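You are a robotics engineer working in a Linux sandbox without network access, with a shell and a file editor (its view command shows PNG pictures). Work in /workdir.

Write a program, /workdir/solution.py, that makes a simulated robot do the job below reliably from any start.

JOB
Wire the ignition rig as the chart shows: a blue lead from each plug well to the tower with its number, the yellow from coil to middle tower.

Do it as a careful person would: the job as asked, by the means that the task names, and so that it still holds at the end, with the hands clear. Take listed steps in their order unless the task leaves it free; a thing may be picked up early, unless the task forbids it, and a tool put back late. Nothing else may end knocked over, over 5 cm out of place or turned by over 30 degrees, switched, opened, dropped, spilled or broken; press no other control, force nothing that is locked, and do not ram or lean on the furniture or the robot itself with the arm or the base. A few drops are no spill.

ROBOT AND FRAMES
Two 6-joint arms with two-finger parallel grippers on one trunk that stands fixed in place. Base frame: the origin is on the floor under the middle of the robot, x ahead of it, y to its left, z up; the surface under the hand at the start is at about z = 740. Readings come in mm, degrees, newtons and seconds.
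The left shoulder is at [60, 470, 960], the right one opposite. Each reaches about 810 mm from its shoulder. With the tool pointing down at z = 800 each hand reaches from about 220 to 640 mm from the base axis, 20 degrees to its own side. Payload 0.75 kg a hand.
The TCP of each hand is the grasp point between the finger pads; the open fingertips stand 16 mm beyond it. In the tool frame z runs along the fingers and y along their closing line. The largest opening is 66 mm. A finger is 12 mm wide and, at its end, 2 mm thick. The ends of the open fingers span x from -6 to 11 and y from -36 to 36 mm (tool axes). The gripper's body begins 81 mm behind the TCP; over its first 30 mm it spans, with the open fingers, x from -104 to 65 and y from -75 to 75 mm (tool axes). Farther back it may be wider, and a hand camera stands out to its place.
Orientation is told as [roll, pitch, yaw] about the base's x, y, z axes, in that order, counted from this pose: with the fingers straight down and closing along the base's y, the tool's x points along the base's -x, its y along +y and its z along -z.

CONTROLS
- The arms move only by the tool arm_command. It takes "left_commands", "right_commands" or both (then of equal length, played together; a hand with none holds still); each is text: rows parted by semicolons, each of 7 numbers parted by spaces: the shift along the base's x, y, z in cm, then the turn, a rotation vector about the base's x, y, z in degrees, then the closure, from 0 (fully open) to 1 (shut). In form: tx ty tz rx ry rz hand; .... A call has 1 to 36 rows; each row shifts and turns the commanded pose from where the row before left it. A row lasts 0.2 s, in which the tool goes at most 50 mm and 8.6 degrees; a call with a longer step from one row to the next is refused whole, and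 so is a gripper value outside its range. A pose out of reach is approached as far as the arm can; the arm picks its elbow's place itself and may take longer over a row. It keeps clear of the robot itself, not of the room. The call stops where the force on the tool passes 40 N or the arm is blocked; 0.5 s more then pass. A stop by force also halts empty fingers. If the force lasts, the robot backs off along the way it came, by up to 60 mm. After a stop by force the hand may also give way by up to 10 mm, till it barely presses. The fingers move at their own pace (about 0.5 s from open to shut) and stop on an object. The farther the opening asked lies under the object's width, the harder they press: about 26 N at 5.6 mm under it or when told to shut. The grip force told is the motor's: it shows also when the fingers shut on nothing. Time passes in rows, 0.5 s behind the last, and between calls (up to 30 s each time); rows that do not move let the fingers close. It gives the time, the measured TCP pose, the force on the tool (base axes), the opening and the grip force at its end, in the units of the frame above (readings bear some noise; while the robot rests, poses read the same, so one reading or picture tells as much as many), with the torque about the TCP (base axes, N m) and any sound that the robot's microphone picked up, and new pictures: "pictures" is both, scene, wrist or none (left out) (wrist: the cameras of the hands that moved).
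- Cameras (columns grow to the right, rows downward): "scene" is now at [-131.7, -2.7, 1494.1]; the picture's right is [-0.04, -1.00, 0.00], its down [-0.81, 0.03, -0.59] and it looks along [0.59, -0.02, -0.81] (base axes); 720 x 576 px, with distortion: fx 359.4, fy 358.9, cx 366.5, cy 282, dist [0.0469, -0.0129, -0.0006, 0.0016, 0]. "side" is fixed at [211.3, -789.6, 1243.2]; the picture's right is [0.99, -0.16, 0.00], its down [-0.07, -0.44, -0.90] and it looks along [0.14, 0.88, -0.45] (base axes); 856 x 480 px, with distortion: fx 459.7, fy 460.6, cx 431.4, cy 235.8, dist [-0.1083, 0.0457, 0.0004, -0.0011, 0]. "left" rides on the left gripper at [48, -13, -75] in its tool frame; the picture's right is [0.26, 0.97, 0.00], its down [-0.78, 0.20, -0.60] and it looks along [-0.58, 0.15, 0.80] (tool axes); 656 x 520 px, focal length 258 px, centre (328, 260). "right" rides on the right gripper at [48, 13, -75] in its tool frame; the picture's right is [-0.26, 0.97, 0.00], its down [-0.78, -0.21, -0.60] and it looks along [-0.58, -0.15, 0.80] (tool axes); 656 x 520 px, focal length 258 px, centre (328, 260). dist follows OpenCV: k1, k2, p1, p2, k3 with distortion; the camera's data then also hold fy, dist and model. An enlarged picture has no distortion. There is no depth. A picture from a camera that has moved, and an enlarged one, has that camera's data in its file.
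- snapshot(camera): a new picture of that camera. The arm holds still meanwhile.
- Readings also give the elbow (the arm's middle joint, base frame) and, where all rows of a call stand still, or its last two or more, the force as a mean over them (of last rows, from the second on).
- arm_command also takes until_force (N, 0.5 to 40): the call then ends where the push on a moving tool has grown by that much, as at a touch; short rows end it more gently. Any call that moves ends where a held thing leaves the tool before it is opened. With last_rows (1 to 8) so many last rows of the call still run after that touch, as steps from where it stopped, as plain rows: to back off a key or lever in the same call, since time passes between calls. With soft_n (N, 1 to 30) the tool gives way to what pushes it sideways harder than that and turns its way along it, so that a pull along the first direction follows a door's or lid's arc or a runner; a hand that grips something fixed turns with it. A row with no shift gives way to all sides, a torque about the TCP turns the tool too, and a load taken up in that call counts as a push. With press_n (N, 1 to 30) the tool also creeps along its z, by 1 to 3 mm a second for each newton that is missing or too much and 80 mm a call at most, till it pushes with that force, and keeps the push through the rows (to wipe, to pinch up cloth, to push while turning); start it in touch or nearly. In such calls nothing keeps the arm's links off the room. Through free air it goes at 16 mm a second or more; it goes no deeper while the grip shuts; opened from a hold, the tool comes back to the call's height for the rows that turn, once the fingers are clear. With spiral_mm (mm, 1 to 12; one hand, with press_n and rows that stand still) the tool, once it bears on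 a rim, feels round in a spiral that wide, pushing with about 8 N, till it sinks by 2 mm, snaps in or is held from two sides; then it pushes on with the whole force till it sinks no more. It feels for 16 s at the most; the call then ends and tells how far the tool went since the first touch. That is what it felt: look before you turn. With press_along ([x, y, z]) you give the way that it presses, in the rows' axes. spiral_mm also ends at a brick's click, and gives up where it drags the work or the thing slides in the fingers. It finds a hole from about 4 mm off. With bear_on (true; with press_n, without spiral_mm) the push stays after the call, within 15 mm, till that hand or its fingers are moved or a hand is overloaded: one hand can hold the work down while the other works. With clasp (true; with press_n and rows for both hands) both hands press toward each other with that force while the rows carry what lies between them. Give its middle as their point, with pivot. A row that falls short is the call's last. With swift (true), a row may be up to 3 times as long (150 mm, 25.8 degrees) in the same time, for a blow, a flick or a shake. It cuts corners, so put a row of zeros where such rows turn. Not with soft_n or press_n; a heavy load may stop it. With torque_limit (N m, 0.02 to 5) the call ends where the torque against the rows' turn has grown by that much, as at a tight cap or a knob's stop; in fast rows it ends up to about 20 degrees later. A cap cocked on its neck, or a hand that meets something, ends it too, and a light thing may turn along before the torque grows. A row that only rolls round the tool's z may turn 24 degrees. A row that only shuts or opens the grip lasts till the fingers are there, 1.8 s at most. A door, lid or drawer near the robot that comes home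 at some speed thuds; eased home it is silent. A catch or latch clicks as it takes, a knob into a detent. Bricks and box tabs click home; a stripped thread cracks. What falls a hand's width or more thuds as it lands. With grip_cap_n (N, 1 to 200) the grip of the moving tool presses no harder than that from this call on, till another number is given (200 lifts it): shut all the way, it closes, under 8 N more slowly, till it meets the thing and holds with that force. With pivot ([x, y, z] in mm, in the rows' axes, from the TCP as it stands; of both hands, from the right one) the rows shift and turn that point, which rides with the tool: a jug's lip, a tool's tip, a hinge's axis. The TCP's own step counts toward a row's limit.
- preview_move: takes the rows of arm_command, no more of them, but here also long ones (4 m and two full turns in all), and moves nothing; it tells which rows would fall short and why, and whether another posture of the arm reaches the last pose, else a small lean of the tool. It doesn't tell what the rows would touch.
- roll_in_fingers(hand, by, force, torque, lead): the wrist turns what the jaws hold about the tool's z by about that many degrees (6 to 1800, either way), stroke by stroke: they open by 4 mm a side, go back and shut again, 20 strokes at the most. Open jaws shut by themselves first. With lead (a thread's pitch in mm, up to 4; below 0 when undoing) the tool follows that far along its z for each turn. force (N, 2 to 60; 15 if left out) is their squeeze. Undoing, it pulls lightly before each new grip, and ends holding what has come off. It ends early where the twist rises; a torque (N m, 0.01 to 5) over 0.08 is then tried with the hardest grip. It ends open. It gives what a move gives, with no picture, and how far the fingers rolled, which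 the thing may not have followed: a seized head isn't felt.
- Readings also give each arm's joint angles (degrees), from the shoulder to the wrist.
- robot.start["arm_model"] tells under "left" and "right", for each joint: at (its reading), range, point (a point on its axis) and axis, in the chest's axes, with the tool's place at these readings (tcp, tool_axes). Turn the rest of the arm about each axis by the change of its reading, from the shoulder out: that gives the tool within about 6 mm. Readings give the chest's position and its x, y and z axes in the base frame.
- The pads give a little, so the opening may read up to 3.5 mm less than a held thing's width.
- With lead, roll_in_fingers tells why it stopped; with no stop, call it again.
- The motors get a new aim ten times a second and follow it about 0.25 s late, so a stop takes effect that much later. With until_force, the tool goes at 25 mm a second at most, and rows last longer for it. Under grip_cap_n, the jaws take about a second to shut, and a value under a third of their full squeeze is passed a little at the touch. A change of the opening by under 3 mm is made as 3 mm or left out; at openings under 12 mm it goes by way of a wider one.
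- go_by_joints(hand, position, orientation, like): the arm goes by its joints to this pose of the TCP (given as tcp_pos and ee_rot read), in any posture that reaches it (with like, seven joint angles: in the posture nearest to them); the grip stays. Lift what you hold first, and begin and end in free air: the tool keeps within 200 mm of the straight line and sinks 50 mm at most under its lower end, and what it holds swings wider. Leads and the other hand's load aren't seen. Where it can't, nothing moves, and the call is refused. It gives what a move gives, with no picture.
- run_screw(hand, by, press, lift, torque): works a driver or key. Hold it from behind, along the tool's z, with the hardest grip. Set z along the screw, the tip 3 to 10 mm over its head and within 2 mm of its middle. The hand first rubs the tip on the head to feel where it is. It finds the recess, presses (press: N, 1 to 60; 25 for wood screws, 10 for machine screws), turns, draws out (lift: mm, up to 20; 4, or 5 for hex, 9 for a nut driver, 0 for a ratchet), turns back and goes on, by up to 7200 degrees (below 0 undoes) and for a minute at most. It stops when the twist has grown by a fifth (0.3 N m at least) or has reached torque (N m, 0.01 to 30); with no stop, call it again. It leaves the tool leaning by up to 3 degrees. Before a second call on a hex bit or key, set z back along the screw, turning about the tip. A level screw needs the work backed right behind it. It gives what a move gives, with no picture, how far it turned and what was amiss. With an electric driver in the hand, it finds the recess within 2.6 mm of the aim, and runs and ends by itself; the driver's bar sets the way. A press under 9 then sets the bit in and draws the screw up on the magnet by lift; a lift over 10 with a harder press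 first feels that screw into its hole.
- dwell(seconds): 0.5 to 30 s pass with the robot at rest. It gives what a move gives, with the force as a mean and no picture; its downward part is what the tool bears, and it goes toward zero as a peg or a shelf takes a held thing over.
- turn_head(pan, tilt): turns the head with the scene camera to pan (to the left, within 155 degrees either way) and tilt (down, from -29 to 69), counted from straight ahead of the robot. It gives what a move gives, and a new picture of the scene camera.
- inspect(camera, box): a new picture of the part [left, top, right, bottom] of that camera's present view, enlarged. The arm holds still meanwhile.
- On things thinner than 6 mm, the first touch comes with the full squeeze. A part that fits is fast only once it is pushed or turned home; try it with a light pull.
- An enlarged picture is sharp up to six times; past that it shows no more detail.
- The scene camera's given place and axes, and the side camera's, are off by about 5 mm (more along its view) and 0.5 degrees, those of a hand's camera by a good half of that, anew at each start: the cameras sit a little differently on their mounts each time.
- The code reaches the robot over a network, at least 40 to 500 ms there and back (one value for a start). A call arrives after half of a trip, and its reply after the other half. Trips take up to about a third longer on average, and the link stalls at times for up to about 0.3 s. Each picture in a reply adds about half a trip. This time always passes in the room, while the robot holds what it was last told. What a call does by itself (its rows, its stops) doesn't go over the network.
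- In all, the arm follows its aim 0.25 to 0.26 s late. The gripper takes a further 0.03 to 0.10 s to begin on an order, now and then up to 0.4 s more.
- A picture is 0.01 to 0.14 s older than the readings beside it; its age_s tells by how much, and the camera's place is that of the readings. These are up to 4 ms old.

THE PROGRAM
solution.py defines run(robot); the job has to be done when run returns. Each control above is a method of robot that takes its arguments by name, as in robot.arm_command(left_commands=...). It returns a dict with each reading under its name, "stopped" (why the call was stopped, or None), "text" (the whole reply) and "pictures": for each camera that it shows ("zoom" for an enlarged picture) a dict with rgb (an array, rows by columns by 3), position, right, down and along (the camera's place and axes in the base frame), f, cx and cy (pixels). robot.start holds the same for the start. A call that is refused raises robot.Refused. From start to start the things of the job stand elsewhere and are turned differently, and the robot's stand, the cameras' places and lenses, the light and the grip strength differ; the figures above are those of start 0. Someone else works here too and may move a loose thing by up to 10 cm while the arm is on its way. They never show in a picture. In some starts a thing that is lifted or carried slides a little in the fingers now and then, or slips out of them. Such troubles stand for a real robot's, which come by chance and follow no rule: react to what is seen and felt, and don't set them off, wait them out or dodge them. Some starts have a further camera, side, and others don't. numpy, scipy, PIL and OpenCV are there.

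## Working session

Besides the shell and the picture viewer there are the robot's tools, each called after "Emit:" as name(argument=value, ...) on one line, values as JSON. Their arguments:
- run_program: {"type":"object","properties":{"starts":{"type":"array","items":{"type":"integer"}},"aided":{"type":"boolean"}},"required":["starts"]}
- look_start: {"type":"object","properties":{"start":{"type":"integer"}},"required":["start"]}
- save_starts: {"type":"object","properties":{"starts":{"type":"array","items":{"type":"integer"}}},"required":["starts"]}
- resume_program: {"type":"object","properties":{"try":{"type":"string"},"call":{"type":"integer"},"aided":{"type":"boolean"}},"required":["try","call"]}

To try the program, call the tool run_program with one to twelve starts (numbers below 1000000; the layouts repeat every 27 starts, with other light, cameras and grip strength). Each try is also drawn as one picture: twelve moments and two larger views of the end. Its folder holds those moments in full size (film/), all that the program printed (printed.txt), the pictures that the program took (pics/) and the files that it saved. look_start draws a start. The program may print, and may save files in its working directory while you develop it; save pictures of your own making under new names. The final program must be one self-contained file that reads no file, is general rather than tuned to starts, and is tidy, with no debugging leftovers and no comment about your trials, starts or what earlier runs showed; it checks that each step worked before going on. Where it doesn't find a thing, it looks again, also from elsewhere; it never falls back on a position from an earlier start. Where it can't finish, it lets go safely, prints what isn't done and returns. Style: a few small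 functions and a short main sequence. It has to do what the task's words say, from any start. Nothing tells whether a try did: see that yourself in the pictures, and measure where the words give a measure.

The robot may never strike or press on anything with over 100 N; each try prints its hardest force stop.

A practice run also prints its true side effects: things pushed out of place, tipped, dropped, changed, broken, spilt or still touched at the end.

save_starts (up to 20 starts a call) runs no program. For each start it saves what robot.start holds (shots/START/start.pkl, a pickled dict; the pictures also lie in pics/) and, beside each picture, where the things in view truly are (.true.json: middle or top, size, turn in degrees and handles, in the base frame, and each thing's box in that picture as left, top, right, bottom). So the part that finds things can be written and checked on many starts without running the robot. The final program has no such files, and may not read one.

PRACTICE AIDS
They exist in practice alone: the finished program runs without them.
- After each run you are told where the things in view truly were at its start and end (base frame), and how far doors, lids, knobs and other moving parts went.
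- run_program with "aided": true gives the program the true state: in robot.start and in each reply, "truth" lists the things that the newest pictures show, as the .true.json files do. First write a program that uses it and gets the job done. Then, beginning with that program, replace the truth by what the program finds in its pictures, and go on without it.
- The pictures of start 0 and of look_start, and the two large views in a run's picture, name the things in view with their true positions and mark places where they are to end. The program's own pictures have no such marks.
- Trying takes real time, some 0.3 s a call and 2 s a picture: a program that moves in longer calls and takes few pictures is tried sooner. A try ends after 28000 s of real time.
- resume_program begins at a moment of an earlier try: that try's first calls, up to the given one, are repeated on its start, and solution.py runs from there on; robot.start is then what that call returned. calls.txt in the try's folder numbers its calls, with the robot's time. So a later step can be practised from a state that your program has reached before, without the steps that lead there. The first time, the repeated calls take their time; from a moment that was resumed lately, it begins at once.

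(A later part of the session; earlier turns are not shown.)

```bash
cd /workdir; cat src/50_survey.py src/40_boot.py
```

```text
# ---------------------------------------------------------------- finding the leads

BENCH = np.stack(np.meshgrid(np.arange(-330, 70, 2.0), np.arange(-310, 560, 2.0), [6.0], indexing="ij"), -1)[:, :, 0]
LENGTHS = {"blue": 450.0, "yellow": 288.0}
EDGE = -220.0  # to the right of this, a boot tips over the bench's edge


def colours(view, shown):
    """For each place of the bench, how far (0 to 1) it looks blue, yellow, black and gray, judged against the wood."""
    logs = view.sample(np.log(cv2.GaussianBlur(view.rgb, (0, 0), 0.8) + 12), BENCH)
    shown = shown & (view.sample(np.ones_like(view.rgb[..., 0]), BENCH) > 0.99)
    wood = logs[shown & (BENCH[..., 0] < -20)]
    wood = wood[wood[:, 0] > wood[:, 2] + 0.1]
    wood = np.median(wood, 0) if len(wood) else np.log([210, 180, 140])
    (r, g, b), glare = cv2.split(logs), np.log(252.5 + 12)
    warmth = max(wood[0] - wood[2], 0.35 if wood[0] > glare else 0.25)

    def ramp(values, low, high):
        return np.float32(np.clip((values - low) / (high - low), 0, 1) * shown)

    blue, warm, bright = ramp(b - r, 0.25, 0.55), (r - b) / warmth, b - wood[2]
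    return {"blue": blue, "yellow": ramp(2 * g - b - r - wood @ (-1, 2, -1), 0.2, 0.45),
            "black": (ramp(warm, 0.9, 0.55) - blue) * ramp(bright, -0.35, -0.6),
            "gray": (ramp(warm, 0.7, 0.4) - blue) * ramp(bright, -0.7, -0.45) * ramp(r - glare, 0, -0.02)}


def on_bench(chart, points):
    """Reads a chart of the bench at the points."""
    where = ((points[..., 1::-1] - BENCH[0, 0, 1::-1]) / 2).astype(np.float32)
    return cv2.remap(chart, where, None, cv2.INTER_LINEAR)


def likeness(charts, cable, kind, yaw):
    """For each place of the bench, how much it looks like a boot of that heading with its cable behind it."""
    offsets = 2 * grid(range(-26, 27), range(-26, 27), [0]).reshape(53, 53, 3)
    along, across = offsets @ heading(yaw) - GRIP, np.abs(offsets @ heading(yaw + 90))
    body = np.uint8(across < np.interp(along, *SHAPES[kind].T, left=0, right=0) * (kind == "black" or along < 0))
    around = cv2.dilate(body, np.ones((7, 7))) - cv2.dilate(body, np.ones((3, 3)))
    behind = (-64 < along) & (along < -45) & (across < 2)
    body, around, behind = (cv2.filter2D(chart, -1, np.float32(patch / patch.sum()))
                            for chart, patch in ((charts[kind], body), (charts[kind], around), (cable, behind)))
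    return (body - around) * behind


def apparent(point, eye):
    """Where on the bench a point above it seems to lie."""
    return eye + (point - eye) * (eye[2] - BENCH[0, 0, 2]) / (eye[2] - point[2])


def find_boots(view, charts, plugged):
    cable = cv2.morphologyEx(np.maximum(charts["blue"], charts["yellow"]), cv2.MORPH_TOPHAT, np.ones((11, 11)))
    cable = cv2.dilate(cable, np.ones((3, 3)))
    choices = list(itertools.product(("black", "gray"), range(0, 360, 8)))
    scores = np.array([likeness(charts, cable, *choice) for choice in choices])
    scores *= (BENCH[..., 0] < -8) & (BENCH[..., 1] > EDGE - 16)
    for name in plugged:
        scores *= np.linalg.norm(BENCH - apparent(seated(name).place, view.eye), axis=-1) > 20
    found, view = [], view.vivid()
    while scores.max() > 0.3 and len(found) < 16:
        choice, i, j = np.unravel_index(scores.argmax(), scores.shape)
        kind, yaw = choices[choice]
        place = BENCH[i, j] + 3 * unit(view.eye - BENCH[i, j])
        boot = Boot(kind, place, heading(yaw)).fitted(view, [2, 1.5, 0.3, 2, 4], 2)
        boot.edge = boot.quality  # DEBUG
        boot.quality += scores.max() * (boot.quality > 0.09)
        behind = (boot.rear - np.arange(2, 16)[:, None] * boot.axis)[None]
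        boot.colour = max(LENGTHS, key=lambda colour: on_bench(charts[colour], behind).mean())
        found.append(boot)
        alike = np.array([heading(other) @ boot.axis > 0 for _, other in choices])
        scores[alike] *= np.linalg.norm(BENCH - BENCH[i, j], axis=-1) > 15
    return found


def follow_cable(chart, boot, eye):
    """Smooth courses of a cable's length from the boot along the charted colour, and what speaks against each."""
    count = int(LENGTHS[boot.colour] / 12)
    step = (LENGTHS[boot.colour] - boot.rear[2] ** 2 / 450) / count
    bends = np.array([-30, -20, -12, -6, 0, 6, 12, 20, 30])
    courses, yaws, costs = boot.rear[None, None], yaw_of(-boot.axis)[None], np.zeros(1)
    for aloft in np.interp(np.arange(count) * step, [30, 200], [1, 0]):
        parents = np.repeat(np.arange(len(yaws)), len(bends))
        yaws, costs = (yaws[:, None] + bends).ravel(), (costs[:, None] + (bends / 30) ** 2).ravel()
        points = courses[parents, -1:] + heading(yaws)[:, None] * step * np.array([[1 / 3], [2 / 3], [1]])
        costs = costs + 1 - on_bench(chart, points + aloft * (apparent(boot.rear, eye) - boot.rear)).mean(1)
        order = np.argsort(costs)
        cells = np.round(points[order, -1, :2] / 3) @ (1, 1e3) + np.round(yaws[order] / 12) * 1e6
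        keep = order[np.sort(np.unique(cells, return_index=True)[1])[:1500]]
        courses, yaws, costs = np.hstack([courses[parents[keep]], points[keep, -1:]]), yaws[keep], costs[keep]
    return courses, costs


def crossing(course, other):
    """The points of a course just before and after it crosses the other, or None if it doesn't."""
    shifts = (course[:, None] - other) * (1, 1, 0)
    nearest = np.linalg.norm(shifts, axis=-1).argmin(1)
    shifts = shifts[np.arange(len(course)), nearest]
    gaps, sides = np.linalg.norm(shifts, axis=1), np.cross(shifts, np.gradient(other, axis=0)[nearest])[:, 2]
    apart = [0, *np.flatnonzero(gaps > 14), len(course) - 1]
    for a, b in itertools.pairwise(apart):
        if gaps[a:b + 1].min() < 5 and (sides[a] * sides[b] < 0 or gaps[[a, b]].min() < 7):
            return course[[a, b]] * (1, 1, 0) + 7 * Z
    return None


def sheen(view, ends):
    """How bright blue cable stays on its way between two points. One that lies over it cuts it with a dark flank."""
    r, _, b = cv2.split(cv2.GaussianBlur(view.rgb, (0, 0), 0.8))
    spots = view.pixels(ends[:, None] + grid(range(-4, 5), range(-3, 4), [0])).astype(np.float32)
    for level in range(252, 0, -4):
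        _, parts = cv2.connectedComponents(np.uint8((b > level) & (b > 1.3 * r)))
        if np.intersect1d(*cv2.remap(np.float32(parts), spots, None, cv2.INTER_NEAREST)).any():
            return level
    return 0


def boot_beyond(end, way, kind, colour):
    """The boot at the end of a cable that runs that way. Past the bench's right edge it hangs down."""
    yaw = yaw_of(way)
    x, y, _ = end - (GRIP + SHAPES[kind][0, 0]) * heading(yaw)
    over = max(0, EDGE - y)
    return Boot(kind, (x, y, 8 - over ** 2 / 160), heading(yaw, -0.4 * over), colour=colour)


def loop_gap(places, plugged):
    """How far places of the bench lie outside the loops of the leads that have both ends in these sockets."""
    gap = np.inf
    for a, b in (map(seated, names) for names in ORDER if plugged.issuperset(names)):
        radius = abs(a.rear[1] - b.rear[1]) / 2
        shift = places - (a.rear + b.rear - (LENGTHS[a.colour] - np.pi * radius) * X) / 2
        gap = np.minimum(gap, np.hypot(np.minimum(shift[..., 0], 0), shift[..., 1]) - radius)
    return gap


def under_loop(boot, plugged):
    """Whether fingers at the boot would catch one of those loops."""
    return loop_gap(boot.place, plugged) < 18


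class Survey:
    """What lies on the bench, as the views show it."""

    def __init__(self, eye, plugged):
        self.eye, self.plugged, self.charts, self.boots = eye, plugged, {}, []

    def add(self, view, shown):
        charts = colours(view, shown)
        self.charts = {name: np.maximum(chart, self.charts.get(name, 0)) for name, chart in charts.items()}
        found, self.boots = self.boots + find_boots(view, charts, self.plugged), []
        for boot in sorted(found, key=lambda boot: -boot.quality):
            if boot.quality > 0.62 and not any(boot.overlaps(other) for other in self.boots):
                self.boots.append(boot)
        for boot in self.ends("yellow", "gray") if self.surplus("yellow", "gray") > 0 else ():
            twins = [Boot(boot.kind, boot.place, boot.axis, colour=colour) for colour in LENGTHS]
            boot.colour = min(twins, key=lambda twin: self.courses(twin)[1].min() / LENGTHS[twin.colour]).colour
        self.__dict__.setdefault('views', []).append((view, shown))  # DEBUG

    def ends(self, colour, kind):
        return [boot for boot in self.boots if (boot.colour, boot.kind) == (colour, kind)]

    def surplus(self, colour, kind):
        """How many more such boots have been found than there must be loose."""
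        loose = [seated(name) for name in SOCKETS if name not in self.plugged]
        return len(self.ends(colour, kind)) - sum((boot.colour, boot.kind) == (colour, kind) for boot in loose)

    def lacks(self, colour):
        return min(self.surplus(colour, "black"), self.surplus(colour, "gray")) < 0

    def courses(self, boot):
        anything = np.max(list(self.charts.values()), 0)
        return follow_cable(np.maximum(self.charts[boot.colour], 0.5 * anything), boot, self.eye)

    def link(self, boot, others):
        """For each of the other boots: what speaks against its being on this one's cable, and that cable's course."""
        courses, costs = self.courses(boot)
        ways = unit(courses[:, -1] - courses[:, -2])
        doubts = [costs + np.linalg.norm((courses[:, -1] - other.rear)[:, :2], axis=1) / 5 + 4 * (1 - ways @ other.axis)
                  for other in others]
        return [(doubt.min(), courses[doubt.argmin()]) for doubt in doubts]

    def course(self, boot, other):
        """Points along the cable between two boots, about 3 mm apart."""
        rough = self.link(boot, [other])[0][1]
        return np.vstack([np.linspace(a, b, 4, endpoint=False) for a, b in itertools.pairwise(rough)])

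    def covers(self, boots, course):
        """Whether the yellow lead, which ends in these boots, lies on top of a blue cable's course."""
        blue, yellow = (on_bench(self.charts[colour], course[None])[0] for colour in ("blue", "yellow"))
        at_boot = np.any([inside(course, boot.solid) for boot in boots], 0)
        return ((yellow > 0.7) | (at_boot & (blue < 0.3))).any()

    def far_end(self, boot):
        """The boot that must lie at the other end of this one's cable."""
        courses, costs = self.courses(boot)
        course = courses[costs.argmin()]
        kind = "black" if (boot.colour, boot.kind) == ("blue", "gray") else "gray"
        return boot_beyond(course[-1], course[-1] - course[-4], kind, boot.colour)

    def overhanging(self, colour):
        """The boot, if any, at the end of a cable that runs over the bench's right edge."""
        _, parts, sizes, _ = cv2.connectedComponentsWithStats(np.uint8(self.charts[colour] > 0.5))
        cable = BENCH[(parts > 0) & (sizes[parts, cv2.CC_STAT_AREA] > 80) & (BENCH[..., 1] < EDGE + 15)]
        if len(cable) < 12:
            return []
        end = cable[cable[:, 1] < cable[:, 1].min() + 3].mean(0)
        return [boot_beyond(end, end - cable.mean(0), "gray", colour)]

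    def roomiest(self, places, yaw, merits, ample=16):
        """Of the places, the one that best adds free bench for a boot and the fingers to its merit."""
        free = 2 * cv2.distanceTransform(np.uint8(sum(self.charts.values()) < 0.6), cv2.DIST_L2, 5)
        spots = places[:, None] + np.array([-22, -7, 7, 20, 33])[:, None] * heading(yaw)
        return places[np.argmax(np.minimum((on_bench(free, spots) - [-4, 6, 6, 0, -4]).min(1), ample) + merits)]

    def spot(self, x, y, yaw):
        """A free place for a boot near (x, y) and away from the loops, with its heading."""
        shifts = grid(range(-36, 37, 2), range(-4, 5, 4), [0])
        places = shifts + (x, y, 0)
        merits = np.minimum(loop_gap(places, self.plugged), 40) - 0.05 * np.linalg.norm(shifts, axis=1)
        return self.roomiest(places, yaw, merits, 22), yaw


# ---------------------------------------------------------------- boots

GRIP = 20.0  # the fingers take a boot this far behind its shoulder


class Boot:
    """A boot on a cable of that colour: place is the point of its axis where it is gripped, axis points to its tip."""

    def __init__(self, kind, place, axis, quality=0.0, colour=None):
        self.kind, self.colour, self.quality = kind, colour, quality
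        self.place, self.axis = np.array(place, float), unit(axis)
        self.radius, self.reach = SHAPES[kind][:, 1].max(), GRIP + SHAPES[kind][-1, 0]
        self.tip, self.rear = self.place + self.reach * self.axis, self.place + (GRIP + SHAPES[kind][0, 0]) * self.axis
        self.solid = SHAPES[kind], self.place + GRIP * self.axis, self.axis

    def moved(self, shift, axes):
        return Boot(self.kind, shift + axes @ self.place, axes @ self.axis, self.quality)

    def tilt(self):
        return np.degrees(np.arcsin(self.axis[2]))

    def surroundings(self, margin):
        return np.array([self.tip, self.rear])[:, None] + margin * np.vstack([np.eye(3), -np.eye(3)])

    def overlaps(self, other):
        gaps = np.linspace(self.rear, self.tip, 10)[:, None] - np.linspace(other.rear, other.tip, 20)[3:-3]
        return (np.linalg.norm(gaps, axis=-1).min(1) < 13).sum() > 3

    def fitted(self, view, spread, coarse, shown=None, squash=1.0):
        """The boot as the view shows it, sought within the spread (along, across, up, pitch, yaw)."""
        across = unit(np.cross(Z, self.axis))
        frame = np.array([self.axis, across, np.cross(self.axis, across)])
        points, tangents = outline([self.solid], view.eye, 1.5)
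        points = points - (1 - squash) * np.outer((points - self.place) @ across, across)
        if shown:
            points, tangents = points[shown(points)], tangents[shown(points)]

        def score(changes, blur):
            turns, places = turn(-changes[:, 3:] @ frame[1:]), self.place + changes[:, None, :3] @ frame
            return view.match((points - self.place) @ turns + places, tangents @ turns, blur).mean(1)

        best, quality = search(score, np.zeros(5), spread, np.geomspace(coarse, 1, 18), 200)
        return Boot(self.kind, self.place + best[:3] @ frame, turn(best[3:] @ frame[1:]) @ self.axis, quality)


def seated(name):
    """The boot that belongs in a socket, pushed home."""
    colour = "yellow" if name in ("coil", "tower middle") else "blue"
    return Boot("black" if "well" in name else "gray", SOCKETS[name] - GRIP * X, X, colour=colour)


def looks_plugged(view, name):
    """Whether the view shows the boot in the socket rather than the mouth that it would hide."""
    solid, shifts = seated(name).solid, grid((-1.5, 0, 1.5), (-1, -0.5, 0, 0.5, 1), [0])[:, None]
    points, tangents = outline([solid], view.eye, 1.5)
    boot = view.match(points + shifts, tangents, 1.5)[:, points[:, 0] < -0.5]
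    points, tangents = outline([socket_solid(name)], view.eye, 0.8)
    mouth = view.match(points + shifts, tangents, 1.5)[:, hidden(points, view.eye, [solid])]
    return boot.mean(1).max() > mouth.mean(1).max() - 0.05
```

```bash
cd /workdir; cat src/10_head.py src/20_view.py; cat my/l.sh my/build.sh my/dbg.py; cat my/t15.py my/t19.py
```

```text
"""Wires the ignition rig: four blue leads from the plug wells to their towers, the yellow one from the coil.

All places are in the rig's frame (mm): the origin is on the bench under the mouth of the middle tower,
x points into the rig, y to the left and z up. The cameras and the arms are calibrated against the rig.
"""
import contextlib
import copy
import itertools

import cv2
import numpy as np
from scipy.optimize import least_squares, linear_sum_assignment
from scipy.spatial.transform import Rotation

X, Y, Z = np.eye(3)
RANDOM = np.random.default_rng(0)

# The mouths of the sockets, numbered as on the chart.
SOCKETS = {name: np.array([0.0, y, z]) for name, (y, z) in {
    "well 1": (345, 64), "well 2": (275, 64), "well 3": (205, 64), "well 4": (135, 64),
    "tower 1": (26, 106), "tower 2": (26, 54), "tower 3": (-26, 106), "tower 4": (-26, 54),
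    "tower middle": (0, 80), "coil": (-120, 64)}.items()}

# The sockets of each lead. The lower towers come first, as the chart asks.
ORDER = [("tower 2", "well 2"), ("tower 4", "well 4"), ("tower middle", "coil"),
         ("tower 1", "well 1"), ("tower 3", "well 3")]

# Round parts as (place along the axis, radius), from a socket's mouth or a boot's shoulder.
SHAPES = {name: np.array(profile, float) for name, profile in {
    "well": [(0, 7.5), (0, 17), (5, 17)],
    "tower": [(0, 4.75), (0, 5.4), (0, 8.2), (1.2, 9.3), (18.5, 9.3)],
    "coil": [(0, 4.75), (0, 5.4), (0, 7.6), (1.5, 9.2), (22, 9.3)],
    "cap": [(18.5, 57.3), (60, 57.5)],
    "can": [(22, 25.2), (32, 25.2), (33, 27.5), (115.5, 27.5)],
    "black": [(-44, 4.3), (-36, 5), (-32, 9.5), (-1, 9.5), (0, 6.75), (23, 6.75), (26, 4.75)],
    "gray": [(-44, 4.3), (-36, 5), (-32, 8.5), (-1, 8.5), (0, 4), (12, 4), (15, 2)]}.items()}

# The trim strips of the rig's head and two edges of its plate; edges of an open finger in the tool's frame.
RIG_EDGES = [((4.2, 103, 111), (4.2, 377, 111)), ((4.2, 103, 39.7), (4.2, 377, 39.7)),
             ((0.5, -190, 3), (0.5, 400, 3)), ((0, -190, 7), (120, -190, 7))]
FINGER_EDGES = np.array([((12.2, 52, -10), (8.9, 33.8, 16)), ((7.8, 33, 16), (-1, 33, 16)),
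                         ((-1, 33, 16), (-9.8, 33, -35))])


# ---------------------------------------------------------------- geometry

def unit(v):
    return v / (np.linalg.norm(v, axis=-1, keepdims=True) + 1e-12)


def turn(degrees):
    """The rotation matrix of a rotation vector."""
    return Rotation.from_rotvec(degrees, degrees=True).as_matrix()


def turn_of(matrix):
    return Rotation.from_matrix(matrix).as_rotvec(degrees=True)


def heading(yaw, pitch=0.0):
    yaw, pitch = np.broadcast_arrays(np.radians(yaw), np.radians(pitch))
    return np.stack([np.cos(yaw) * np.cos(pitch), np.sin(yaw) * np.cos(pitch), np.sin(pitch)], -1)


def yaw_of(v):
    return np.degrees(np.arctan2(v[..., 1], v[..., 0]))


def grid(*ranges):
    return np.array(list(itertools.product(*ranges)), float)


def inside(points, solid):
    """Which points lie in a round solid (profile, origin, axis)."""
    profile, origin, axis = solid
    along = (points - origin) @ axis
    radius = np.linalg.norm(points - origin - along[..., None] * axis, axis=-1)
    return radius < np.interp(along, *profile.T, left=0, right=0) - 0.15


def hidden(points, eye, solids):
    rays = points[:, None] + unit(eye - points)[:, None] * np.geomspace(1, 80, 30)[:, None]
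    return np.any([inside(rays, solid).any(1) for solid in solids], 0)


def outline(solids, eye, spacing=2.0, before=()):
    """Points and tangents of the rims and flanks of round solids, as far as the eye sees them."""
    points, tangents = [], []
    for profile, origin, axis in solids:
        side = unit(np.cross(axis, eye - origin))
        front = np.cross(side, axis)
        for along, radius in profile:
            angle = np.linspace(0, 2 * np.pi, int(min(6.3 * radius, 130) / spacing), endpoint=False)[:, None]
            points.append(origin + along * axis + radius * (np.cos(angle) * front + np.sin(angle) * side))
            tangents.append(np.cos(angle) * side - np.sin(angle) * front)
        for (s0, r0), (s1, r1) in zip(profile, profile[1:]):
            slope = (r1 - r0) / max(s1 - s0, 1e-6)
            cos = (r0 + slope * ((eye - origin) @ axis - s0)) / ((eye - origin) @ front)
            for sign in (-1, 1) if abs(cos) < 1 else ():
                out = cos * front + sign * np.sqrt(1 - cos ** 2) * side
                along = np.arange(s0 + spacing / 2, s1, spacing)[:, None]
                points.append(origin + along * axis + (r0 + slope * (along - s0)) * out)
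                tangents.append(np.tile(axis + slope * out, (len(along), 1)))
    points, tangents = np.vstack(points), np.vstack(tangents)
    seen = ~hidden(points, eye, (*solids, *before))
    return points[seen], tangents[seen]


def socket_solid(name):
    return SHAPES[name.split()[0]], SOCKETS[name], X


def straight_edges(lines, spacing):
    runs = [np.linspace(a, b, int(np.linalg.norm(b - a) / spacing) + 2)[1:-1] for a, b in np.array(lines, float)]
    return np.vstack(runs), np.vstack([0 * run + unit(run[1] - run[0]) for run in runs])


def rig_outline(eye):
    solids = [socket_solid(name) for name in SOCKETS]
    solids += [(SHAPES["cap"], SOCKETS["tower middle"], X), (SHAPES["can"], SOCKETS["coil"], X)]
    return [np.vstack(part) for part in zip(outline(solids, eye, 4.0), straight_edges(RIG_EDGES, 12))]


def search(score, start, spread, blurs, count=400):
    """Climbs score(candidates, blur) with a shrinking cloud of candidates, from coarse to fine."""
    start, spread = np.array(start, float), np.array(spread, float)
    cloud = RANDOM.normal(size=(6 * count, len(start)))
    for blur in blurs:
        values = score(start + cloud * spread, blur) - 0.002 * (cloud ** 2).sum(1)
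        elite = cloud[np.argsort(-values)[:count // 8]]
        a, b, c = elite[RANDOM.integers(len(elite), size=(3, count))]
        cloud = np.vstack([elite, a + (b - c) * RANDOM.uniform(0.1, 0.8, (count, 1))])
    best = start + elite[0] * spread
    return best, score(best[None], blurs[-1])[0]


# ---------------------------------------------------------------- pictures

class View:
    """A picture, with its camera's place (eye) and axes (columns: right, down, along)."""

    def __init__(self, picture, eye=None, axes=None):
        self.rgb = np.asarray(picture["rgb"], np.float32)
        self.f, self.centre = picture["f"], np.array([picture["cx"], picture["cy"]]) - 0.5
        told = np.array([picture["right"], picture["down"], picture["along"]]).T
        self.eye = np.array(picture["position"], float) if eye is None else eye
        self.axes = Rotation.from_matrix(told).as_matrix() if axes is None else axes
        self.fields = {}

    def within(self, pose):
        """The same view in the frame of a pose."""
        view = copy.copy(self)
        view.eye, view.axes = (self.eye - pose[0]) @ pose[1], pose[1].T @ self.axes
        return view

    def vivid(self):
        """The same view with its colours raised over its shading."""
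        view = copy.copy(self)
        view.rgb, view.fields = 2 * self.rgb - 1.6 * self.rgb.mean(2, keepdims=True), {}
        return view

    def pixels(self, points):
        local = (points - self.eye) @ self.axes
        return local[..., :2] / np.maximum(local[..., 2:], 1) * self.f + self.centre

    def sample(self, image, points):
        where = self.pixels(points).astype(np.float32)
        return cv2.remap(image, where, None, cv2.INTER_LINEAR)

    def box(self, points, most=6.0):
        """The part of the picture that shows the points, to be enlarged by at most so many times."""
        size = np.array(self.rgb.shape[1::-1])
        where = self.pixels(np.array(points, float).reshape(-1, 3))
        half = size / 2 * np.clip((np.ptp(where, axis=0) / size).max(), 1 / most, 1)
        middle = np.clip((where.min(0) + where.max(0)) / 2, half, size - half)
        return [int(round(v)) for v in (*(middle - half), *(middle + half))]

    def edges(self, blur):
        """The strength (0 to 1) and doubled direction of the edges, smeared by about blur pixels."""
        level = int(round(2 * np.log2(blur)))
        if not self.fields:
            smooth = cv2.GaussianBlur(self.rgb, (0, 0), 0.8)
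            gx, gy = cv2.Scharr(smooth, -1, 1, 0) / 32, cv2.Scharr(smooth, -1, 0, 1) / 32
            size = np.sqrt((gx ** 2 + gy ** 2).sum(2)) + 1e-3
            floor = 1.5 + 0.02 * cv2.GaussianBlur(smooth.mean(2), (0, 0), 4) + cv2.GaussianBlur(size, (0, 0), 3)
            field = np.dstack([(gy ** 2 - gx ** 2).sum(2), -2 * (gx * gy).sum(2)])
            self.fields["sharp"] = field / (size * (size + floor))[..., None]
        if level not in self.fields:
            sigma = 2 ** (level / 2)
            gain = np.float32(max(1, sigma) ** 0.5)
            self.fields[level] = gain * cv2.GaussianBlur(self.fields["sharp"], (0, 0), sigma)
        return self.fields[level]

    def match(self, points, tangents, blur):
        """How well each point of each candidate outline lies on an edge of its direction."""
        way = unit(self.pixels(points + tangents) - self.pixels(points))
        field = self.sample(self.edges(blur), points)
        return field[..., 0] * (way[..., 0] ** 2 - way[..., 1] ** 2) + field[..., 1] * 2 * way[..., 0] * way[..., 1]


def register(view, shift, angle, coarse):
    """Corrects the view's pose so that the rig's outline lies on the picture; gives the quality of the fit."""
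    points, tangents = rig_outline(view.eye)

    def score(poses, blur):
        turns = turn(poses[:, 3:])
        return view.match((points - view.eye - poses[:, None, :3]) @ turns + view.eye, tangents @ turns, blur).mean(1)

    best, quality = search(score, np.zeros(6), [*shift, *angle], np.geomspace(coarse, 0.7, 26), 200)
    view.eye, view.axes = view.eye + best[:3], turn(best[3:]) @ view.axes
    return quality


class Head:
    """The scene camera. It finds the rig; origin and turned give the rig's frame in the robot's."""

    def __init__(self, robot):
        self.robot = robot
        self.view = View(robot.snapshot(camera="scene")["pictures"]["scene"])
        self.origin, self.turned = self.rough_place()
        self.view.eye, self.view.axes = (self.view.eye - self.origin) @ self.turned, self.turned.T @ self.view.axes
        close = self.look([(0, -200, 0), (0, 410, 0), (60, 410, 130)])
        points, tangents = rig_outline(close.eye)

        def score(places, blur):
            turns = turn(-places[:, 3:] * Z)
            return close.match(points @ turns + places[:, None, :3], tangents @ turns, blur).mean(1)

        place, _ = search(score, np.zeros(4), [10, 10, 1, 2], np.geomspace(6, 1, 16), 200)
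        self.origin, self.turned = self.origin + self.turned @ place[:3], self.turned @ turn(place[3] * Z)
        close.eye, close.axes = (close.eye - place[:3]) @ turn(place[3] * Z), turn(-place[3] * Z) @ close.axes
        self.quality = register(close, [7] * 3, [0.5] * 3, 2)
        self.view.eye, self.view.axes = close.eye, close.axes

    def rough_place(self):
        """Finds the rig by its red head and cap and its blue coil."""
        r, g, b = cv2.split(self.view.rgb + 8)
        red, blue = np.float32(r > 1.8 * np.maximum(g, b)), np.float32(b > 1.5 * r)
        head, cap = range(110, 375, 20), range(-30, 31, 10)
        marks = [(red, 1, [(8, y, z) for y in head for z in (25, 85, 115)]),
                 (red, 1, [(x, y, z) for y in cap for x, z in ((18, 35), (18, 80), (50, 126))]),
                 (red, -1, [(x, y, z) for y in head for x, z in ((-5, 0), (90, 125))]),
                 (red, -1, [(x, y, z) for y in cap for x, z in ((-5, 0), (80, 130))]),
                 (red, -1, [(30, y, z) for y in (-75, 76, 405) for z in (50, 70, 90)]),
                 (blue, 0.5, [(x, -120, 85) for x in (40, 50, 95, 105)])]
        places = grid(range(350, 700, 8), range(-330, 100, 8), [740], range(-12, 13, 3))
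        turns = turn(-places[:, 3:] * Z)
        place = places[np.argmax(sum(
            weight * self.view.sample(cv2.GaussianBlur(mask, (0, 0), 2), points @ turns + places[:, None, :3]).mean(1)
            for mask, weight, points in marks))]
        return place[:3], turn(place[3] * Z)

    def look(self, points):
        picture = self.robot.inspect(camera="scene", box=self.view.box(points))["pictures"]["zoom"]
        return View(picture, self.view.eye, self.view.axes)


#!/bin/bash
for r in "$@"; do echo "== $r"; grep -v '^   \.\|^  pu\|^view\|^offsets\|^mount' $r/log.txt | sed 's/  */ /g'; done
#!/bin/bash
cd /workdir; cat src/*.py > my/sol.py; if [ -n "$1" ]; then cat my/sol.py "$@" > solution.py; else cp my/sol.py solution.py; fi


import pickle, time
np.set_printoptions(precision=1, suppress=True, linewidth=200)
_N = [0]
def dump(tag, view, **kw):
    _N[0] += 1
    vs = view if isinstance(view, list) else [view]
    pickle.dump(dict(views=[dict(png=cv2.imencode('.png', v.rgb.astype(np.uint8))[1], f=v.f, centre=v.centre, eye=v.eye, axes=v.axes) for v in vs], **kw), open('%03d_%s.pkl' % (_N[0], tag), 'wb'))
    return _N[0]
_LOG = open('log.txt', 'w')
_LAST = {}
_CALLS = [0]
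def log(*a):
    print(*[('%.2f' % v if isinstance(v, (float, np.floating)) else v) for v in a], file=_LOG, flush=True)
def trace(aims, reply):
    _LAST.update(reply)
    extra = {k: v for k, v in reply.items() if v and ('sound' in k or k == 'stopped' or 'heard' in k or 'reach' in k) or 'leant' in k}
    if extra and extra != {'heard': 'snap'}: log('EVENT %.1f' % reply['clock'], str(extra)[:160])
    for A in aims:
        log('   . %.1f' % reply['clock'], A.side[0], A.pose[0], 'lag', A.aim - A.joints, 'F', A.force, 'gap', A.gap, extra or '')
def true_boots(A, truth):
    E = [np.array(e) for l in truth if 'lead' in l['name'] for e in l.get('corners', [])]
    out = []
    for t in truth:
        if 'boot' in t['name'] and E:
            c = np.array(t['centre']); e = min(E, key=lambda e: np.linalg.norm(e - c)); ax = unit(c - e) @ A.turned
            kind = 'black' if 'plug' in t['name'] else 'gray'
            out.append(Boot(kind, (c - A.origin) @ A.turned + ax * ((9 if kind == 'black' else 14.5) - GRIP), ax))
    return out
_ARMS = {}
_JOB = []
_REC = open('rec.pkl', 'wb')
_trace0 = trace
def trace(aims, reply):
    _trace0(aims, reply)
    for A in aims: _ARMS[A.side] = A
    st = {s: {k: (v.__dict__ if isinstance(v, Boot) else v) for k, v in A.__dict__.items() if k not in ('robot', 'camera')} | dict(eye=A.camera.eye, axes=A.camera.axes) for s, A in _ARMS.items()}
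    if _JOB and hasattr(_JOB[-1], 'head'):
        J = _JOB[-1]; st['job'] = dict(plugged=set(J.plugged), couples=J.couples[-8:], rests={a.side: r for a, r in J.rests.items()}, head=(J.head.origin, J.head.turned, J.head.view.eye, J.head.view.axes, J.head.view.f, J.head.view.centre, J.head.view.rgb.shape))
    pickle.dump(dict(reply={k: v for k, v in reply.items() if k not in ('pictures', 'text', 'truth')}, st=st, moved=[A.side for A in aims]), _REC); _REC.flush()
def revive(robot, st):
    arms = []
    for side in ('left', 'right'):
        A = Arm.__new__(Arm); A.__dict__.update(st[side]); A.robot = robot
        for k, v in st[side].items():
            if isinstance(v, dict) and 'kind' in v: setattr(A, k, Boot(v['kind'], v['place'], v['axis'], v['quality']))
        A.camera = View(dict(rgb=np.zeros((520, 656, 3)), f=258, cx=328, cy=260, right=X, down=Y, along=Z), A.eye, A.axes); arms.append(A); _ARMS[side] = A
    return arms
def peek(A, tag):
    if 'truth' not in A.robot.start: return
    r = A.robot.snapshot(camera='scene')
    T = r['truth']; T = T['things'] if isinstance(T, dict) else T
    E = [(np.array(e) - A.origin) @ A.turned for l in T if 'coil lead' in l['name'] for e in l.get('corners', [])]
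    log('peek', tag, A.pose[0], 'ends', *E)
def revive_job(robot, st):
    J = Job.__new__(Job); J.robot = robot; J.left, J.right = J.arms = tuple(revive(robot, st)); j = st['job']; _JOB.append(J)
    J.misses = []; J.patience = 2; J.snapped = set(j['plugged']); J.clearings = []; J.plugged, J.couples, J.rests = j['plugged'], j['couples'], {a: j['rests'][a.side] for a in J.arms if a.side in j['rests']}
    H = J.head = Head.__new__(Head); H.robot = robot; H.origin, H.turned, eye, axes, f, c, shape = j['head']
    H.view = View(dict(rgb=np.zeros(shape), f=f, cx=c[0] + .5, cy=c[1] + .5, right=X, down=Y, along=Z), eye, axes)
    return J
# ortho views of survey dumps with the stored boots
import sys;sys.path.insert(0,'/workdir/my')
from d import *;from sol import *
def ortho(f,s=1.0):
    d=undump(f);G=np.stack(np.meshgrid(np.arange(130,-330,-s),np.arange(540,-260,-s),[6.],indexing='ij'),-1)[:,:,0]
    im=np.zeros(G.shape)
    for v in d['views'][:2]:
        o=v.sample(v.rgb,G);m=v.sample(np.ones(v.rgb.shape[:2],np.float32),G)>.999;im[m]=o[m]
    im=(255*(im[:,:,::-1]/255)**.7).astype(np.uint8).copy()
    px=lambda p:(int((540-p[1])/s),int((130-p[0])/s))
    for b in d['boots']: cv2.arrowedLine(im,px(b['rear']),px(b['tip']),(0,255,0) if b['kind']=='gray' else (255,0,255),1,cv2.LINE_AA)
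    return label(im,f.split('/')[-2]+' '+f.split('/')[-1][:3])
if __name__=='__main__':
    c=int(sys.argv[1]);mont([ortho(f,max(1,c*800/1900)) for f in sys.argv[2:]],c)
# take dumps: guess (magenta) and fit (green)
import sys;sys.path.insert(0,'/workdir/my')
from d import *;from sol import *
ims=[]
for f in sys.argv[2:]:
    d=undump(f);v=d['v'];B=[Boot(b['kind'],b['place'],b['axis']) for b in (d['b'],d.get('b0',d['b']))]
    ims.append(label(draw(v,*[outline([b.solid],v.eye,3)[0] for b in B]),f[5:]+' %.2f'%d['b']['quality']))
c=int(sys.argv[1]);mont(ims,c,min(656,1900//c))
```

```bash
cd /workdir; cat src/30_arm.py; head -c 5000 runs/037_start163/printed.txt; ls runs/037_start163 | head -40
```

```text
# ---------------------------------------------------------------- arms

JOINTS = [0, 1, 3, 4, 5, 6]
DOWN = np.diag([-1.0, 1.0, -1.0])
OPEN = 66.0
STIFFNESS = np.array([2.6, 4.5, 4.3, 1.02, 2.6, 0.2])  # N m a degree
WIGGLE = np.array([0 * X] + [4 * turn(angle * X) @ Y for angle in range(0, 360, 60)] + [0 * X])  # N


class Failed(Exception):
    """A step has not worked."""


def attitude(yaw, tilt, lean=0.0):
    """Tool axes: the fingers point down, tilted toward the heading yaw; the hand leans to the heading's right."""
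    return turn(yaw * Z) @ turn(lean * X) @ turn(-tilt * Y) @ DOWN


class Arm:
    """One arm with its camera. A pose is (TCP, tool axes); pose is the true one, as far as it is calibrated."""

    def __init__(self, robot, side):
        self.robot, self.side, self.sign = robot, side, 1 if side == "left" else -1
        model, chest = robot.start["arm_model"][side], np.array(robot.start["chest axes"])
        self.model_joints = np.array(model["at"])[JOINTS]
        self.pivots = np.array(model["point"])[JOINTS] @ chest + robot.start["chest position"]
        self.hinges = unit(np.array(model["axis"])[JOINTS] @ chest)
        self.tool = model["tcp"] @ chest + robot.start["chest position"], turn(turn_of((model["tool_axes"] @ chest).T))
        self.origin, self.turned, self.offsets = np.zeros(3), np.eye(3), np.zeros(6)
        self.play, self.slack = np.array([0.12, 1.0, 0.36, 0.08, 0.12, 0.08]), np.zeros(6)
        self.read(robot.start)
        self.aim, self.lag, self.opening, self.held = self.joints, np.zeros(6), OPEN, None
        self.camera = View(robot.start["pictures"][side]).within(self.pose)

    def read(self, reply):
        told = Rotation.from_euler("xyz", reply[self.side + "_ee_rot"], degrees=True).as_matrix() @ DOWN
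        seed = np.array(reply[self.side + "_joint angles"])[JOINTS]
        self.joints = (seed + self.inverse(np.array(reply[self.side + "_tcp_pos"]), told, seed)) / 2
        self.force = reply[self.side + "_force"] @ self.turned
        self.gap, self.heard = reply[self.side + "_finger_gap"], str(reply.get("heard"))

    def halted(self, reply):
        return reply["stopped"] or any(key.startswith(self.side + " hand out of reach") for key in reply)

    def follow(self, aim, reply):
        """Notes a move (with no aim: a stop), and where it has left each joint within its friction's play."""
        before = self.joints
        self.read(reply)
        if aim is None:
            self.aim, self.slack = self.joints, np.zeros(6)
            return
        moved = self.joints - before
        slack = np.clip(self.slack + aim - self.aim - moved, -self.play, self.play)
        short = (np.abs(moved) > 0.6) & (np.abs(moved).max() < 8)
        driven = np.abs(moved) > max(0.15, np.abs(moved).max() / 20)
        driven &= (self.play < 0.5) | (slack * moved > 0) | short
        self.aim, self.slack = aim, np.where(driven, np.sign(moved) * self.play, slack)

    def aim_for(self, joints):
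        step = joints - self.joints
        return self.aim + (step + np.sign(step) * self.play - self.slack) * (np.abs(step) > 0.04)

    def forward(self, joints):
        """The TCP, the tool's axes and the Jacobian (mm and degrees a degree) in the robot's frame."""
        axes, shift, pivots, hinges = np.eye(3), np.zeros(3), [], []
        steps = turn(self.hinges * (joints - self.model_joints)[:, None])
        for pivot, hinge, step in zip(self.pivots, self.hinges, steps):
            pivots.append(axes @ pivot + shift)
            hinges.append(axes @ hinge)
            axes, shift = axes @ step, shift + axes @ (pivot - step @ pivot)
        tcp = axes @ self.tool[0] + shift
        return tcp, axes @ self.tool[1], np.hstack([np.radians(np.cross(hinges, tcp - np.array(pivots))), hinges]).T

    def inverse(self, tcp, axes, joints):
        for _ in range(40):
            now, now_axes, jacobian = self.forward(joints)
            miss = np.r_[tcp - now, turn_of(axes @ now_axes.T)]
            step = np.linalg.solve(jacobian.T @ jacobian + 1e-3 * np.eye(6), jacobian.T @ miss)
            joints = joints + step / max(1, np.abs(step[:5]).max() / 15)
            if np.abs(step).max() < 1e-3:
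                break
        return joints

    def pose_at(self, joints):
        tcp, axes, _ = self.forward(joints + self.offsets)
        return (tcp - self.origin) @ self.turned, self.turned.T @ axes

    @property
    def pose(self):
        return self.pose_at(self.joints)

    def joints_for(self, pose):
        """The last joint follows the hand's heading without a full turn, which would wind up a cable."""
        tcp, axes = self.turned @ pose[0] + self.origin, self.turned @ pose[1]
        joints = self.inverse(tcp, axes, self.model_joints) - self.offsets
        about = np.r_[np.zeros(5), joints[0] + self.sign * yaw_of(np.cross(pose[1][:, 1], Z))]
        return about + (joints - about + 180) % 360 - 180

    def reaches(self, pose):
        joints = self.joints_for(pose)
        arrives = np.linalg.norm(self.pose_at(joints)[0] - pose[0]) < 1
        return arrives and joints[1] < 66 and joints[2] > 38 and 12 < joints[4] < 122 and abs(joints[5]) < 171

    def count(self, start, end, step):
        """How many rows of at most that step (mm) the way between two sets of joints takes."""
        rough = [self.forward(joints) for joints in np.linspace(start, end, 9)]
        swing = 8 * max(np.linalg.norm(turn_of(b[1] @ a[1].T)) for a, b in itertools.pairwise(rough))
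        return int(max(np.linalg.norm(rough[-1][0] - rough[0][0]) / step, swing / min(8, step / 3))) + 1

    def rows(self, start, end, count):
        shift = (self.forward(end)[0] - self.forward(start)[0]) / count / 10
        axes = [self.forward(joints)[1] for joints in np.linspace(start, end, count + 1)]
        return [" ".join(f"{v:.4f}" for v in (*shift, *turn_of(b @ a.T), 1 - self.opening / OPEN))
                for a, b in itertools.pairwise(axes)]

    def place(self, picture):
        tcp, axes = self.pose
        return View(picture, tcp + axes @ self.camera.eye, axes @ self.camera.axes)

    def look(self, points=None, most=4.0):
        """A picture of the hand's camera: the whole, or the part around the points."""
        if points is None:
            return self.place(self.robot.snapshot(camera=self.side)["pictures"][self.side])
        tcp, axes = self.pose
        box = self.camera.box((points - tcp) @ axes, most)
        return self.place(self.robot.inspect(camera=self.side, box=box)["pictures"]["zoom"])

    def shows(self, points):
        """Which points (in the tool's frame) the camera sees past or between the fingers."""
        eye, covered = self.camera.eye, np.zeros(len(points), bool)
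        for x, end in ((11, 12), (9, 16), (-1, 16), (-9, -30)):
            crossing = eye + (points - eye) * ((x - eye[0]) / (points[:, :1] - eye[0]))
            covered |= (points[:, 0] < x) & (crossing[:, 2] < end) & (np.abs(crossing[:, 1]) > self.gap / 2 - 0.3)
        return ~covered

    def allows(self, pose):
        """Whether the robot would let the hand come as near to its own platform as the pose is."""
        rows = self.rows(self.aim, self.aim_for(self.joints_for(pose)), 4)
        preview = self.robot.preview_move(**{self.side + "_commands": ";".join(rows)})
        return not any("fall short" in key for key in preview)

    def jacobian(self, point):
        jacobian = np.kron(np.eye(2), self.turned.T) @ self.forward(self.joints + self.offsets)[2]
        jacobian[:3] += np.radians(np.cross(jacobian[3:].T, self.pose[1] @ point)).T
        return jacobian

    def friction(self):
        """How far friction makes the joints lag while the held boot goes into the rig."""
        return self.play * np.sign(np.linalg.solve(self.jacobian(self.held.place), np.r_[X, 0, 0, 0]))

    def grip(self, opening):
        self.opening = opening
        return drive({self: self.aim})

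    def holds(self):
        if self.held and not (self.opening == 0 and 3 < self.gap < 2 * self.held.radius + 1):
            self.held = None
        return self.held is not None

    def holding(self, place, yaw, lean=0.0):
        """The pose that puts the held boot at the place, level and with that heading."""
        axes = attitude(yaw, self.held.tilt(), lean)
        axes = turn(np.degrees(np.cross(axes @ self.held.axis, heading(yaw)))) @ axes
        return place - axes @ self.held.place, axes

    def glide(self, pose, way, point):
        """Brings a point of the tool to where the pose puts it, in steps along one way, which keeps the joints'
        friction steady. False if something stops it short."""
        behind, lags = 0.0, [self.aim - self.joints]
        for _ in range(10):
            tcp, axes = self.pose
            miss = pose[0] + pose[1] @ point - tcp - axes @ point
            left = miss @ way
            if left < 0.8 or behind > 2.5:
                break
            ahead = left if left < 4.4 else min(left / 2, 20)
            shift = ahead * way + np.clip(0.8 * (miss - left * way), -0.7 * ahead, 0.7 * ahead)
            step = np.linalg.solve(self.jacobian(point), np.r_[shift, turn_of(pose[1] @ axes.T) * (left > 12)])
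            if not drive({self: self.aim_for(self.joints + step / max(1, np.abs(step).max() / 20))}):
                return False
            behind += (ahead - (self.pose[0] - tcp + (self.pose[1] - axes) @ point) @ way) * (left < 9)
            lags.append(self.aim - self.joints)
        self.lag = np.median(lags[:3], 0) if behind > 2.5 else np.mean(lags[-3:], 0)
        if behind > 2.5:
            drive({self: self.joints + self.lag})
        return behind <= 2.5

    def press(self, pose, lag, force):
        """Aims beyond the pose by as much as the joints give under that force along x, and wiggles the held boot."""
        give = np.degrees(self.jacobian(self.held.place)[:3]) / 1000 / STIFFNESS
        return drive({self: self.joints_for(pose) + lag + (force * X + WIGGLE) @ give}, 20)


def drive(aims, step=30.0):
    """Moves the arms together to their aimed joints, or through several such. False after a stop."""
    legs = {arm: list(itertools.pairwise(np.vstack([arm.aim, aim]))) for arm, aim in aims.items()}
    counts = np.max([[arm.count(*leg, step) for leg in legs[arm]] for arm in aims], 0)
    rows = {arm: [row for leg, count in zip(legs[arm], counts) for row in arm.rows(*leg, count)] for arm in aims}
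    for first in range(0, counts.sum(), 36):
        commands = {arm.side + "_commands": ";".join(rows[arm][first:first + 36]) for arm in aims}
        reply = next(iter(aims)).robot.arm_command(**commands)
        if any(arm.halted(reply) for arm in aims):
            break
    whole = not any(arm.halted(reply) for arm in aims)
    for arm in aims:
        arm.follow(legs[arm][-1][1] if whole else None, reply)
    trace(aims, reply)  # DEBUG
    return whole


def move(poses, step=30.0):
    for arm in poses:
        arm.aim = arm.joints + arm.slack
    return drive({arm: arm.aim_for(arm.joints_for(pose)) for arm, pose in poses.items()}, step)


def travel(poses, step=30.0):
    """A move through free air, which has to arrive with all that the hands hold."""
    loaded = [arm for arm in poses if arm.held]
    if not move(poses, step):
        raise Failed("a hand was stopped on its way")
    if not all(map(Arm.holds, loaded)):
        raise Failed("a boot has slipped out of the fingers")


def park(*arms):
    """Takes the hands up and aside, out of the scene camera's view of the leads."""
    move({arm: ((np.array([330, 420 * arm.sign, 1000]) - arm.origin) @ arm.turned, DOWN) for arm in arms}, 45)


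def measure_play(arm):
    """Finds how far the shoulder lags either way."""
    lags = []
    for swing in (-3.6, 3.6):
        drive({arm: arm.aim + swing * np.eye(6)[1]})
        lags.append(arm.aim[1] - arm.joints[1])
    arm.play[1] = arm.slack[1] = 0.48 * (lags[1] - lags[0])


def place_camera(arm):
    """Finds the camera's place on the hand from the open fingertips."""
    points, tangents = straight_edges(np.vstack([FINGER_EDGES, FINGER_EDGES * [1, -1, 1]]), 1.5)
    tcp, axes = arm.pose
    view = arm.look(tcp + (points * [1, 1.2, 1]) @ axes.T).within(arm.pose)
    shift, quality = search(lambda shifts, blur: view.match(points - shifts[:, None], tangents, blur).mean(1),
                            np.zeros(3), [2.5] * 3, np.geomspace(6, 1, 14), 200)
    log('mount', shift, quality, 'play', arm.play[1])  # DEBUG
    if quality < 0.15:
        raise Failed("a hand's camera doesn't see its fingers")
    arm.camera.eye = arm.camera.eye + shift


def rig_rays(arm, joints, view, doubt):
    """The joints, the rig's points that a view from them shows, and the camera's rays to these."""
    tcp, axes = arm.pose_at(joints)
    view.eye, view.axes = tcp + axes @ arm.camera.eye, axes @ arm.camera.axes
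    e, A = view.eye, view.axes  # DEBUG
    if doubt:
        register(view, [5] * 3, [doubt] * 3, 6)
    quality = register(view, [3] * 3, [1] * 3, 1.5)
    log('view %.2f' % quality, view.eye - e, turn_of(view.axes @ A.T))  # DEBUG
    if quality < 0.05:
        raise Failed("a hand's camera doesn't see the rig")
    points, tangents = rig_outline(view.eye)
    points = points[view.match(points[None], tangents, 1)[0] > 0.25]
    return joints, points, unit((points - view.eye) @ view.axes)


def calibrate(arm, head):
    """Finds the offsets of the arm's joints from its camera's views of the rig."""
    arm.origin, arm.turned, arm.offsets, arm.opening = head.origin, head.turned, np.zeros(6), OPEN
    middle = 250 if arm.sign > 0 else -20
    travel({arm: (np.array([-170, middle, 230]), attitude(0, -5))}, 45)
    measure_play(arm)
    place_camera(arm)
    views, sights = [], []
    for x, y, z, yaw, tilt in [(-110, 0, 170, 0, 20), (-130, -50, 110, 25, 25), (-130, 40, 120, -30, 25),
                               (-70, -50, 75, 0, 20), (-70, 60, 75, 0, 20)]:
        move({arm: (np.array([x, middle + arm.sign * y, z]), attitude(arm.sign * yaw, tilt))})
        views.append((arm.joints, arm.look()))
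        sights.append(rig_rays(arm, *views[-1], 1.5 if sights else 3))
        dump('cal', views[-1][1], q=arm.joints)  # DEBUG
        fit_offsets(arm, head, sights)
    if fit_offsets(arm, head, [rig_rays(arm, *view, 0) for view in views]) > 50:
        raise Failed("a hand's camera doesn't agree with the rig")


def fit_offsets(arm, head, sights):
    """Sets the arm's offsets so that its camera's rays meet the rig's points; gives the cost that is left."""
    def misses(values):
        arm.offsets, arm.origin, arm.turned = values[:6], head.origin + values[6:9], turn(values[9:12]) @ head.turned
        out = [values / ([0.5, 1, 1, 2.5, 2.5, 2.5, 6, 6, 6, 0.1, 0.1, 0.5] + [0.3] * 3 + [0.7] * len(sights))]
        for (joints, points, rays), play in zip(sights, values[15:]):
            tcp, axes = arm.pose_at(joints + play * np.eye(6)[5])
            seen = unit(((points - tcp) @ axes - arm.camera.eye) @ arm.camera.axes @ turn(values[12:15]))
            out.append((seen - rays).ravel() * 1200 / np.sqrt(len(points) + 50))
        return np.concatenate(out)

    best = least_squares(misses, np.zeros(15 + len(sights)))
    misses(best.x)
    log('offsets', best.x, 'cost %.1f' % best.cost)  # DEBUG
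    return best.cost


Setback: a boot doesn't lie where it seemed to.
Setback: a boot sits badly in the fingers.
Setback: no blue lead can be taken.
Setback: no blue lead can be taken.
Setback: no blue lead can be taken.
Setback: no blue lead can be taken.
Setback: no blue lead can be taken.
Setback: no blue lead can be taken.
Setback: no blue lead can be taken.
Setback: no blue lead can be taken.
Setback: no blue lead can be taken.
Setback: no blue lead can be taken.
Setback: no blue lead can be taken.
Setback: no blue lead can be taken.
Setback: no blue lead can be taken.
Setback: no blue lead can be taken.
Setback: no blue lead can be taken.
Setback: no blue lead can be taken.
Setback: no blue lead can be taken.
Setback: no blue lead can be taken.
Setback: no blue lead can be taken.
Setback: no blue lead can be taken.
Setback: no blue lead can be taken.
Setback: no blue lead can be taken.
Setback: no blue lead can be taken.
Not plugged: well 1, well 3, tower 1, tower 3
001_cal.pkl
002_cal.pkl
003_cal.pkl
004_cal.pkl
005_cal.pkl
006_cal.pkl
007_cal.pkl
008_cal.pkl
009_cal.pkl
010_cal.pkl
011_survey.pkl
012_x.pkl
013_take.pkl
014_survey.pkl
015_x.pkl
016_take.pkl
017_take.pkl
018_survey.pkl
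019_x.pkl
020_take.pkl
021_survey.pkl
022_x.pkl
023_survey.pkl
024_x.pkl
025_take.pkl
026_take.pkl
027_sight.pkl
028_sight.pkl
029_survey.pkl
030_x.pkl
031_take.pkl
032_survey.pkl
033_x.pkl
034_x.pkl
035_take.pkl
036_take.pkl
037_take.pkl
038_survey.pkl
039_take.pkl
040_take.pkl
```

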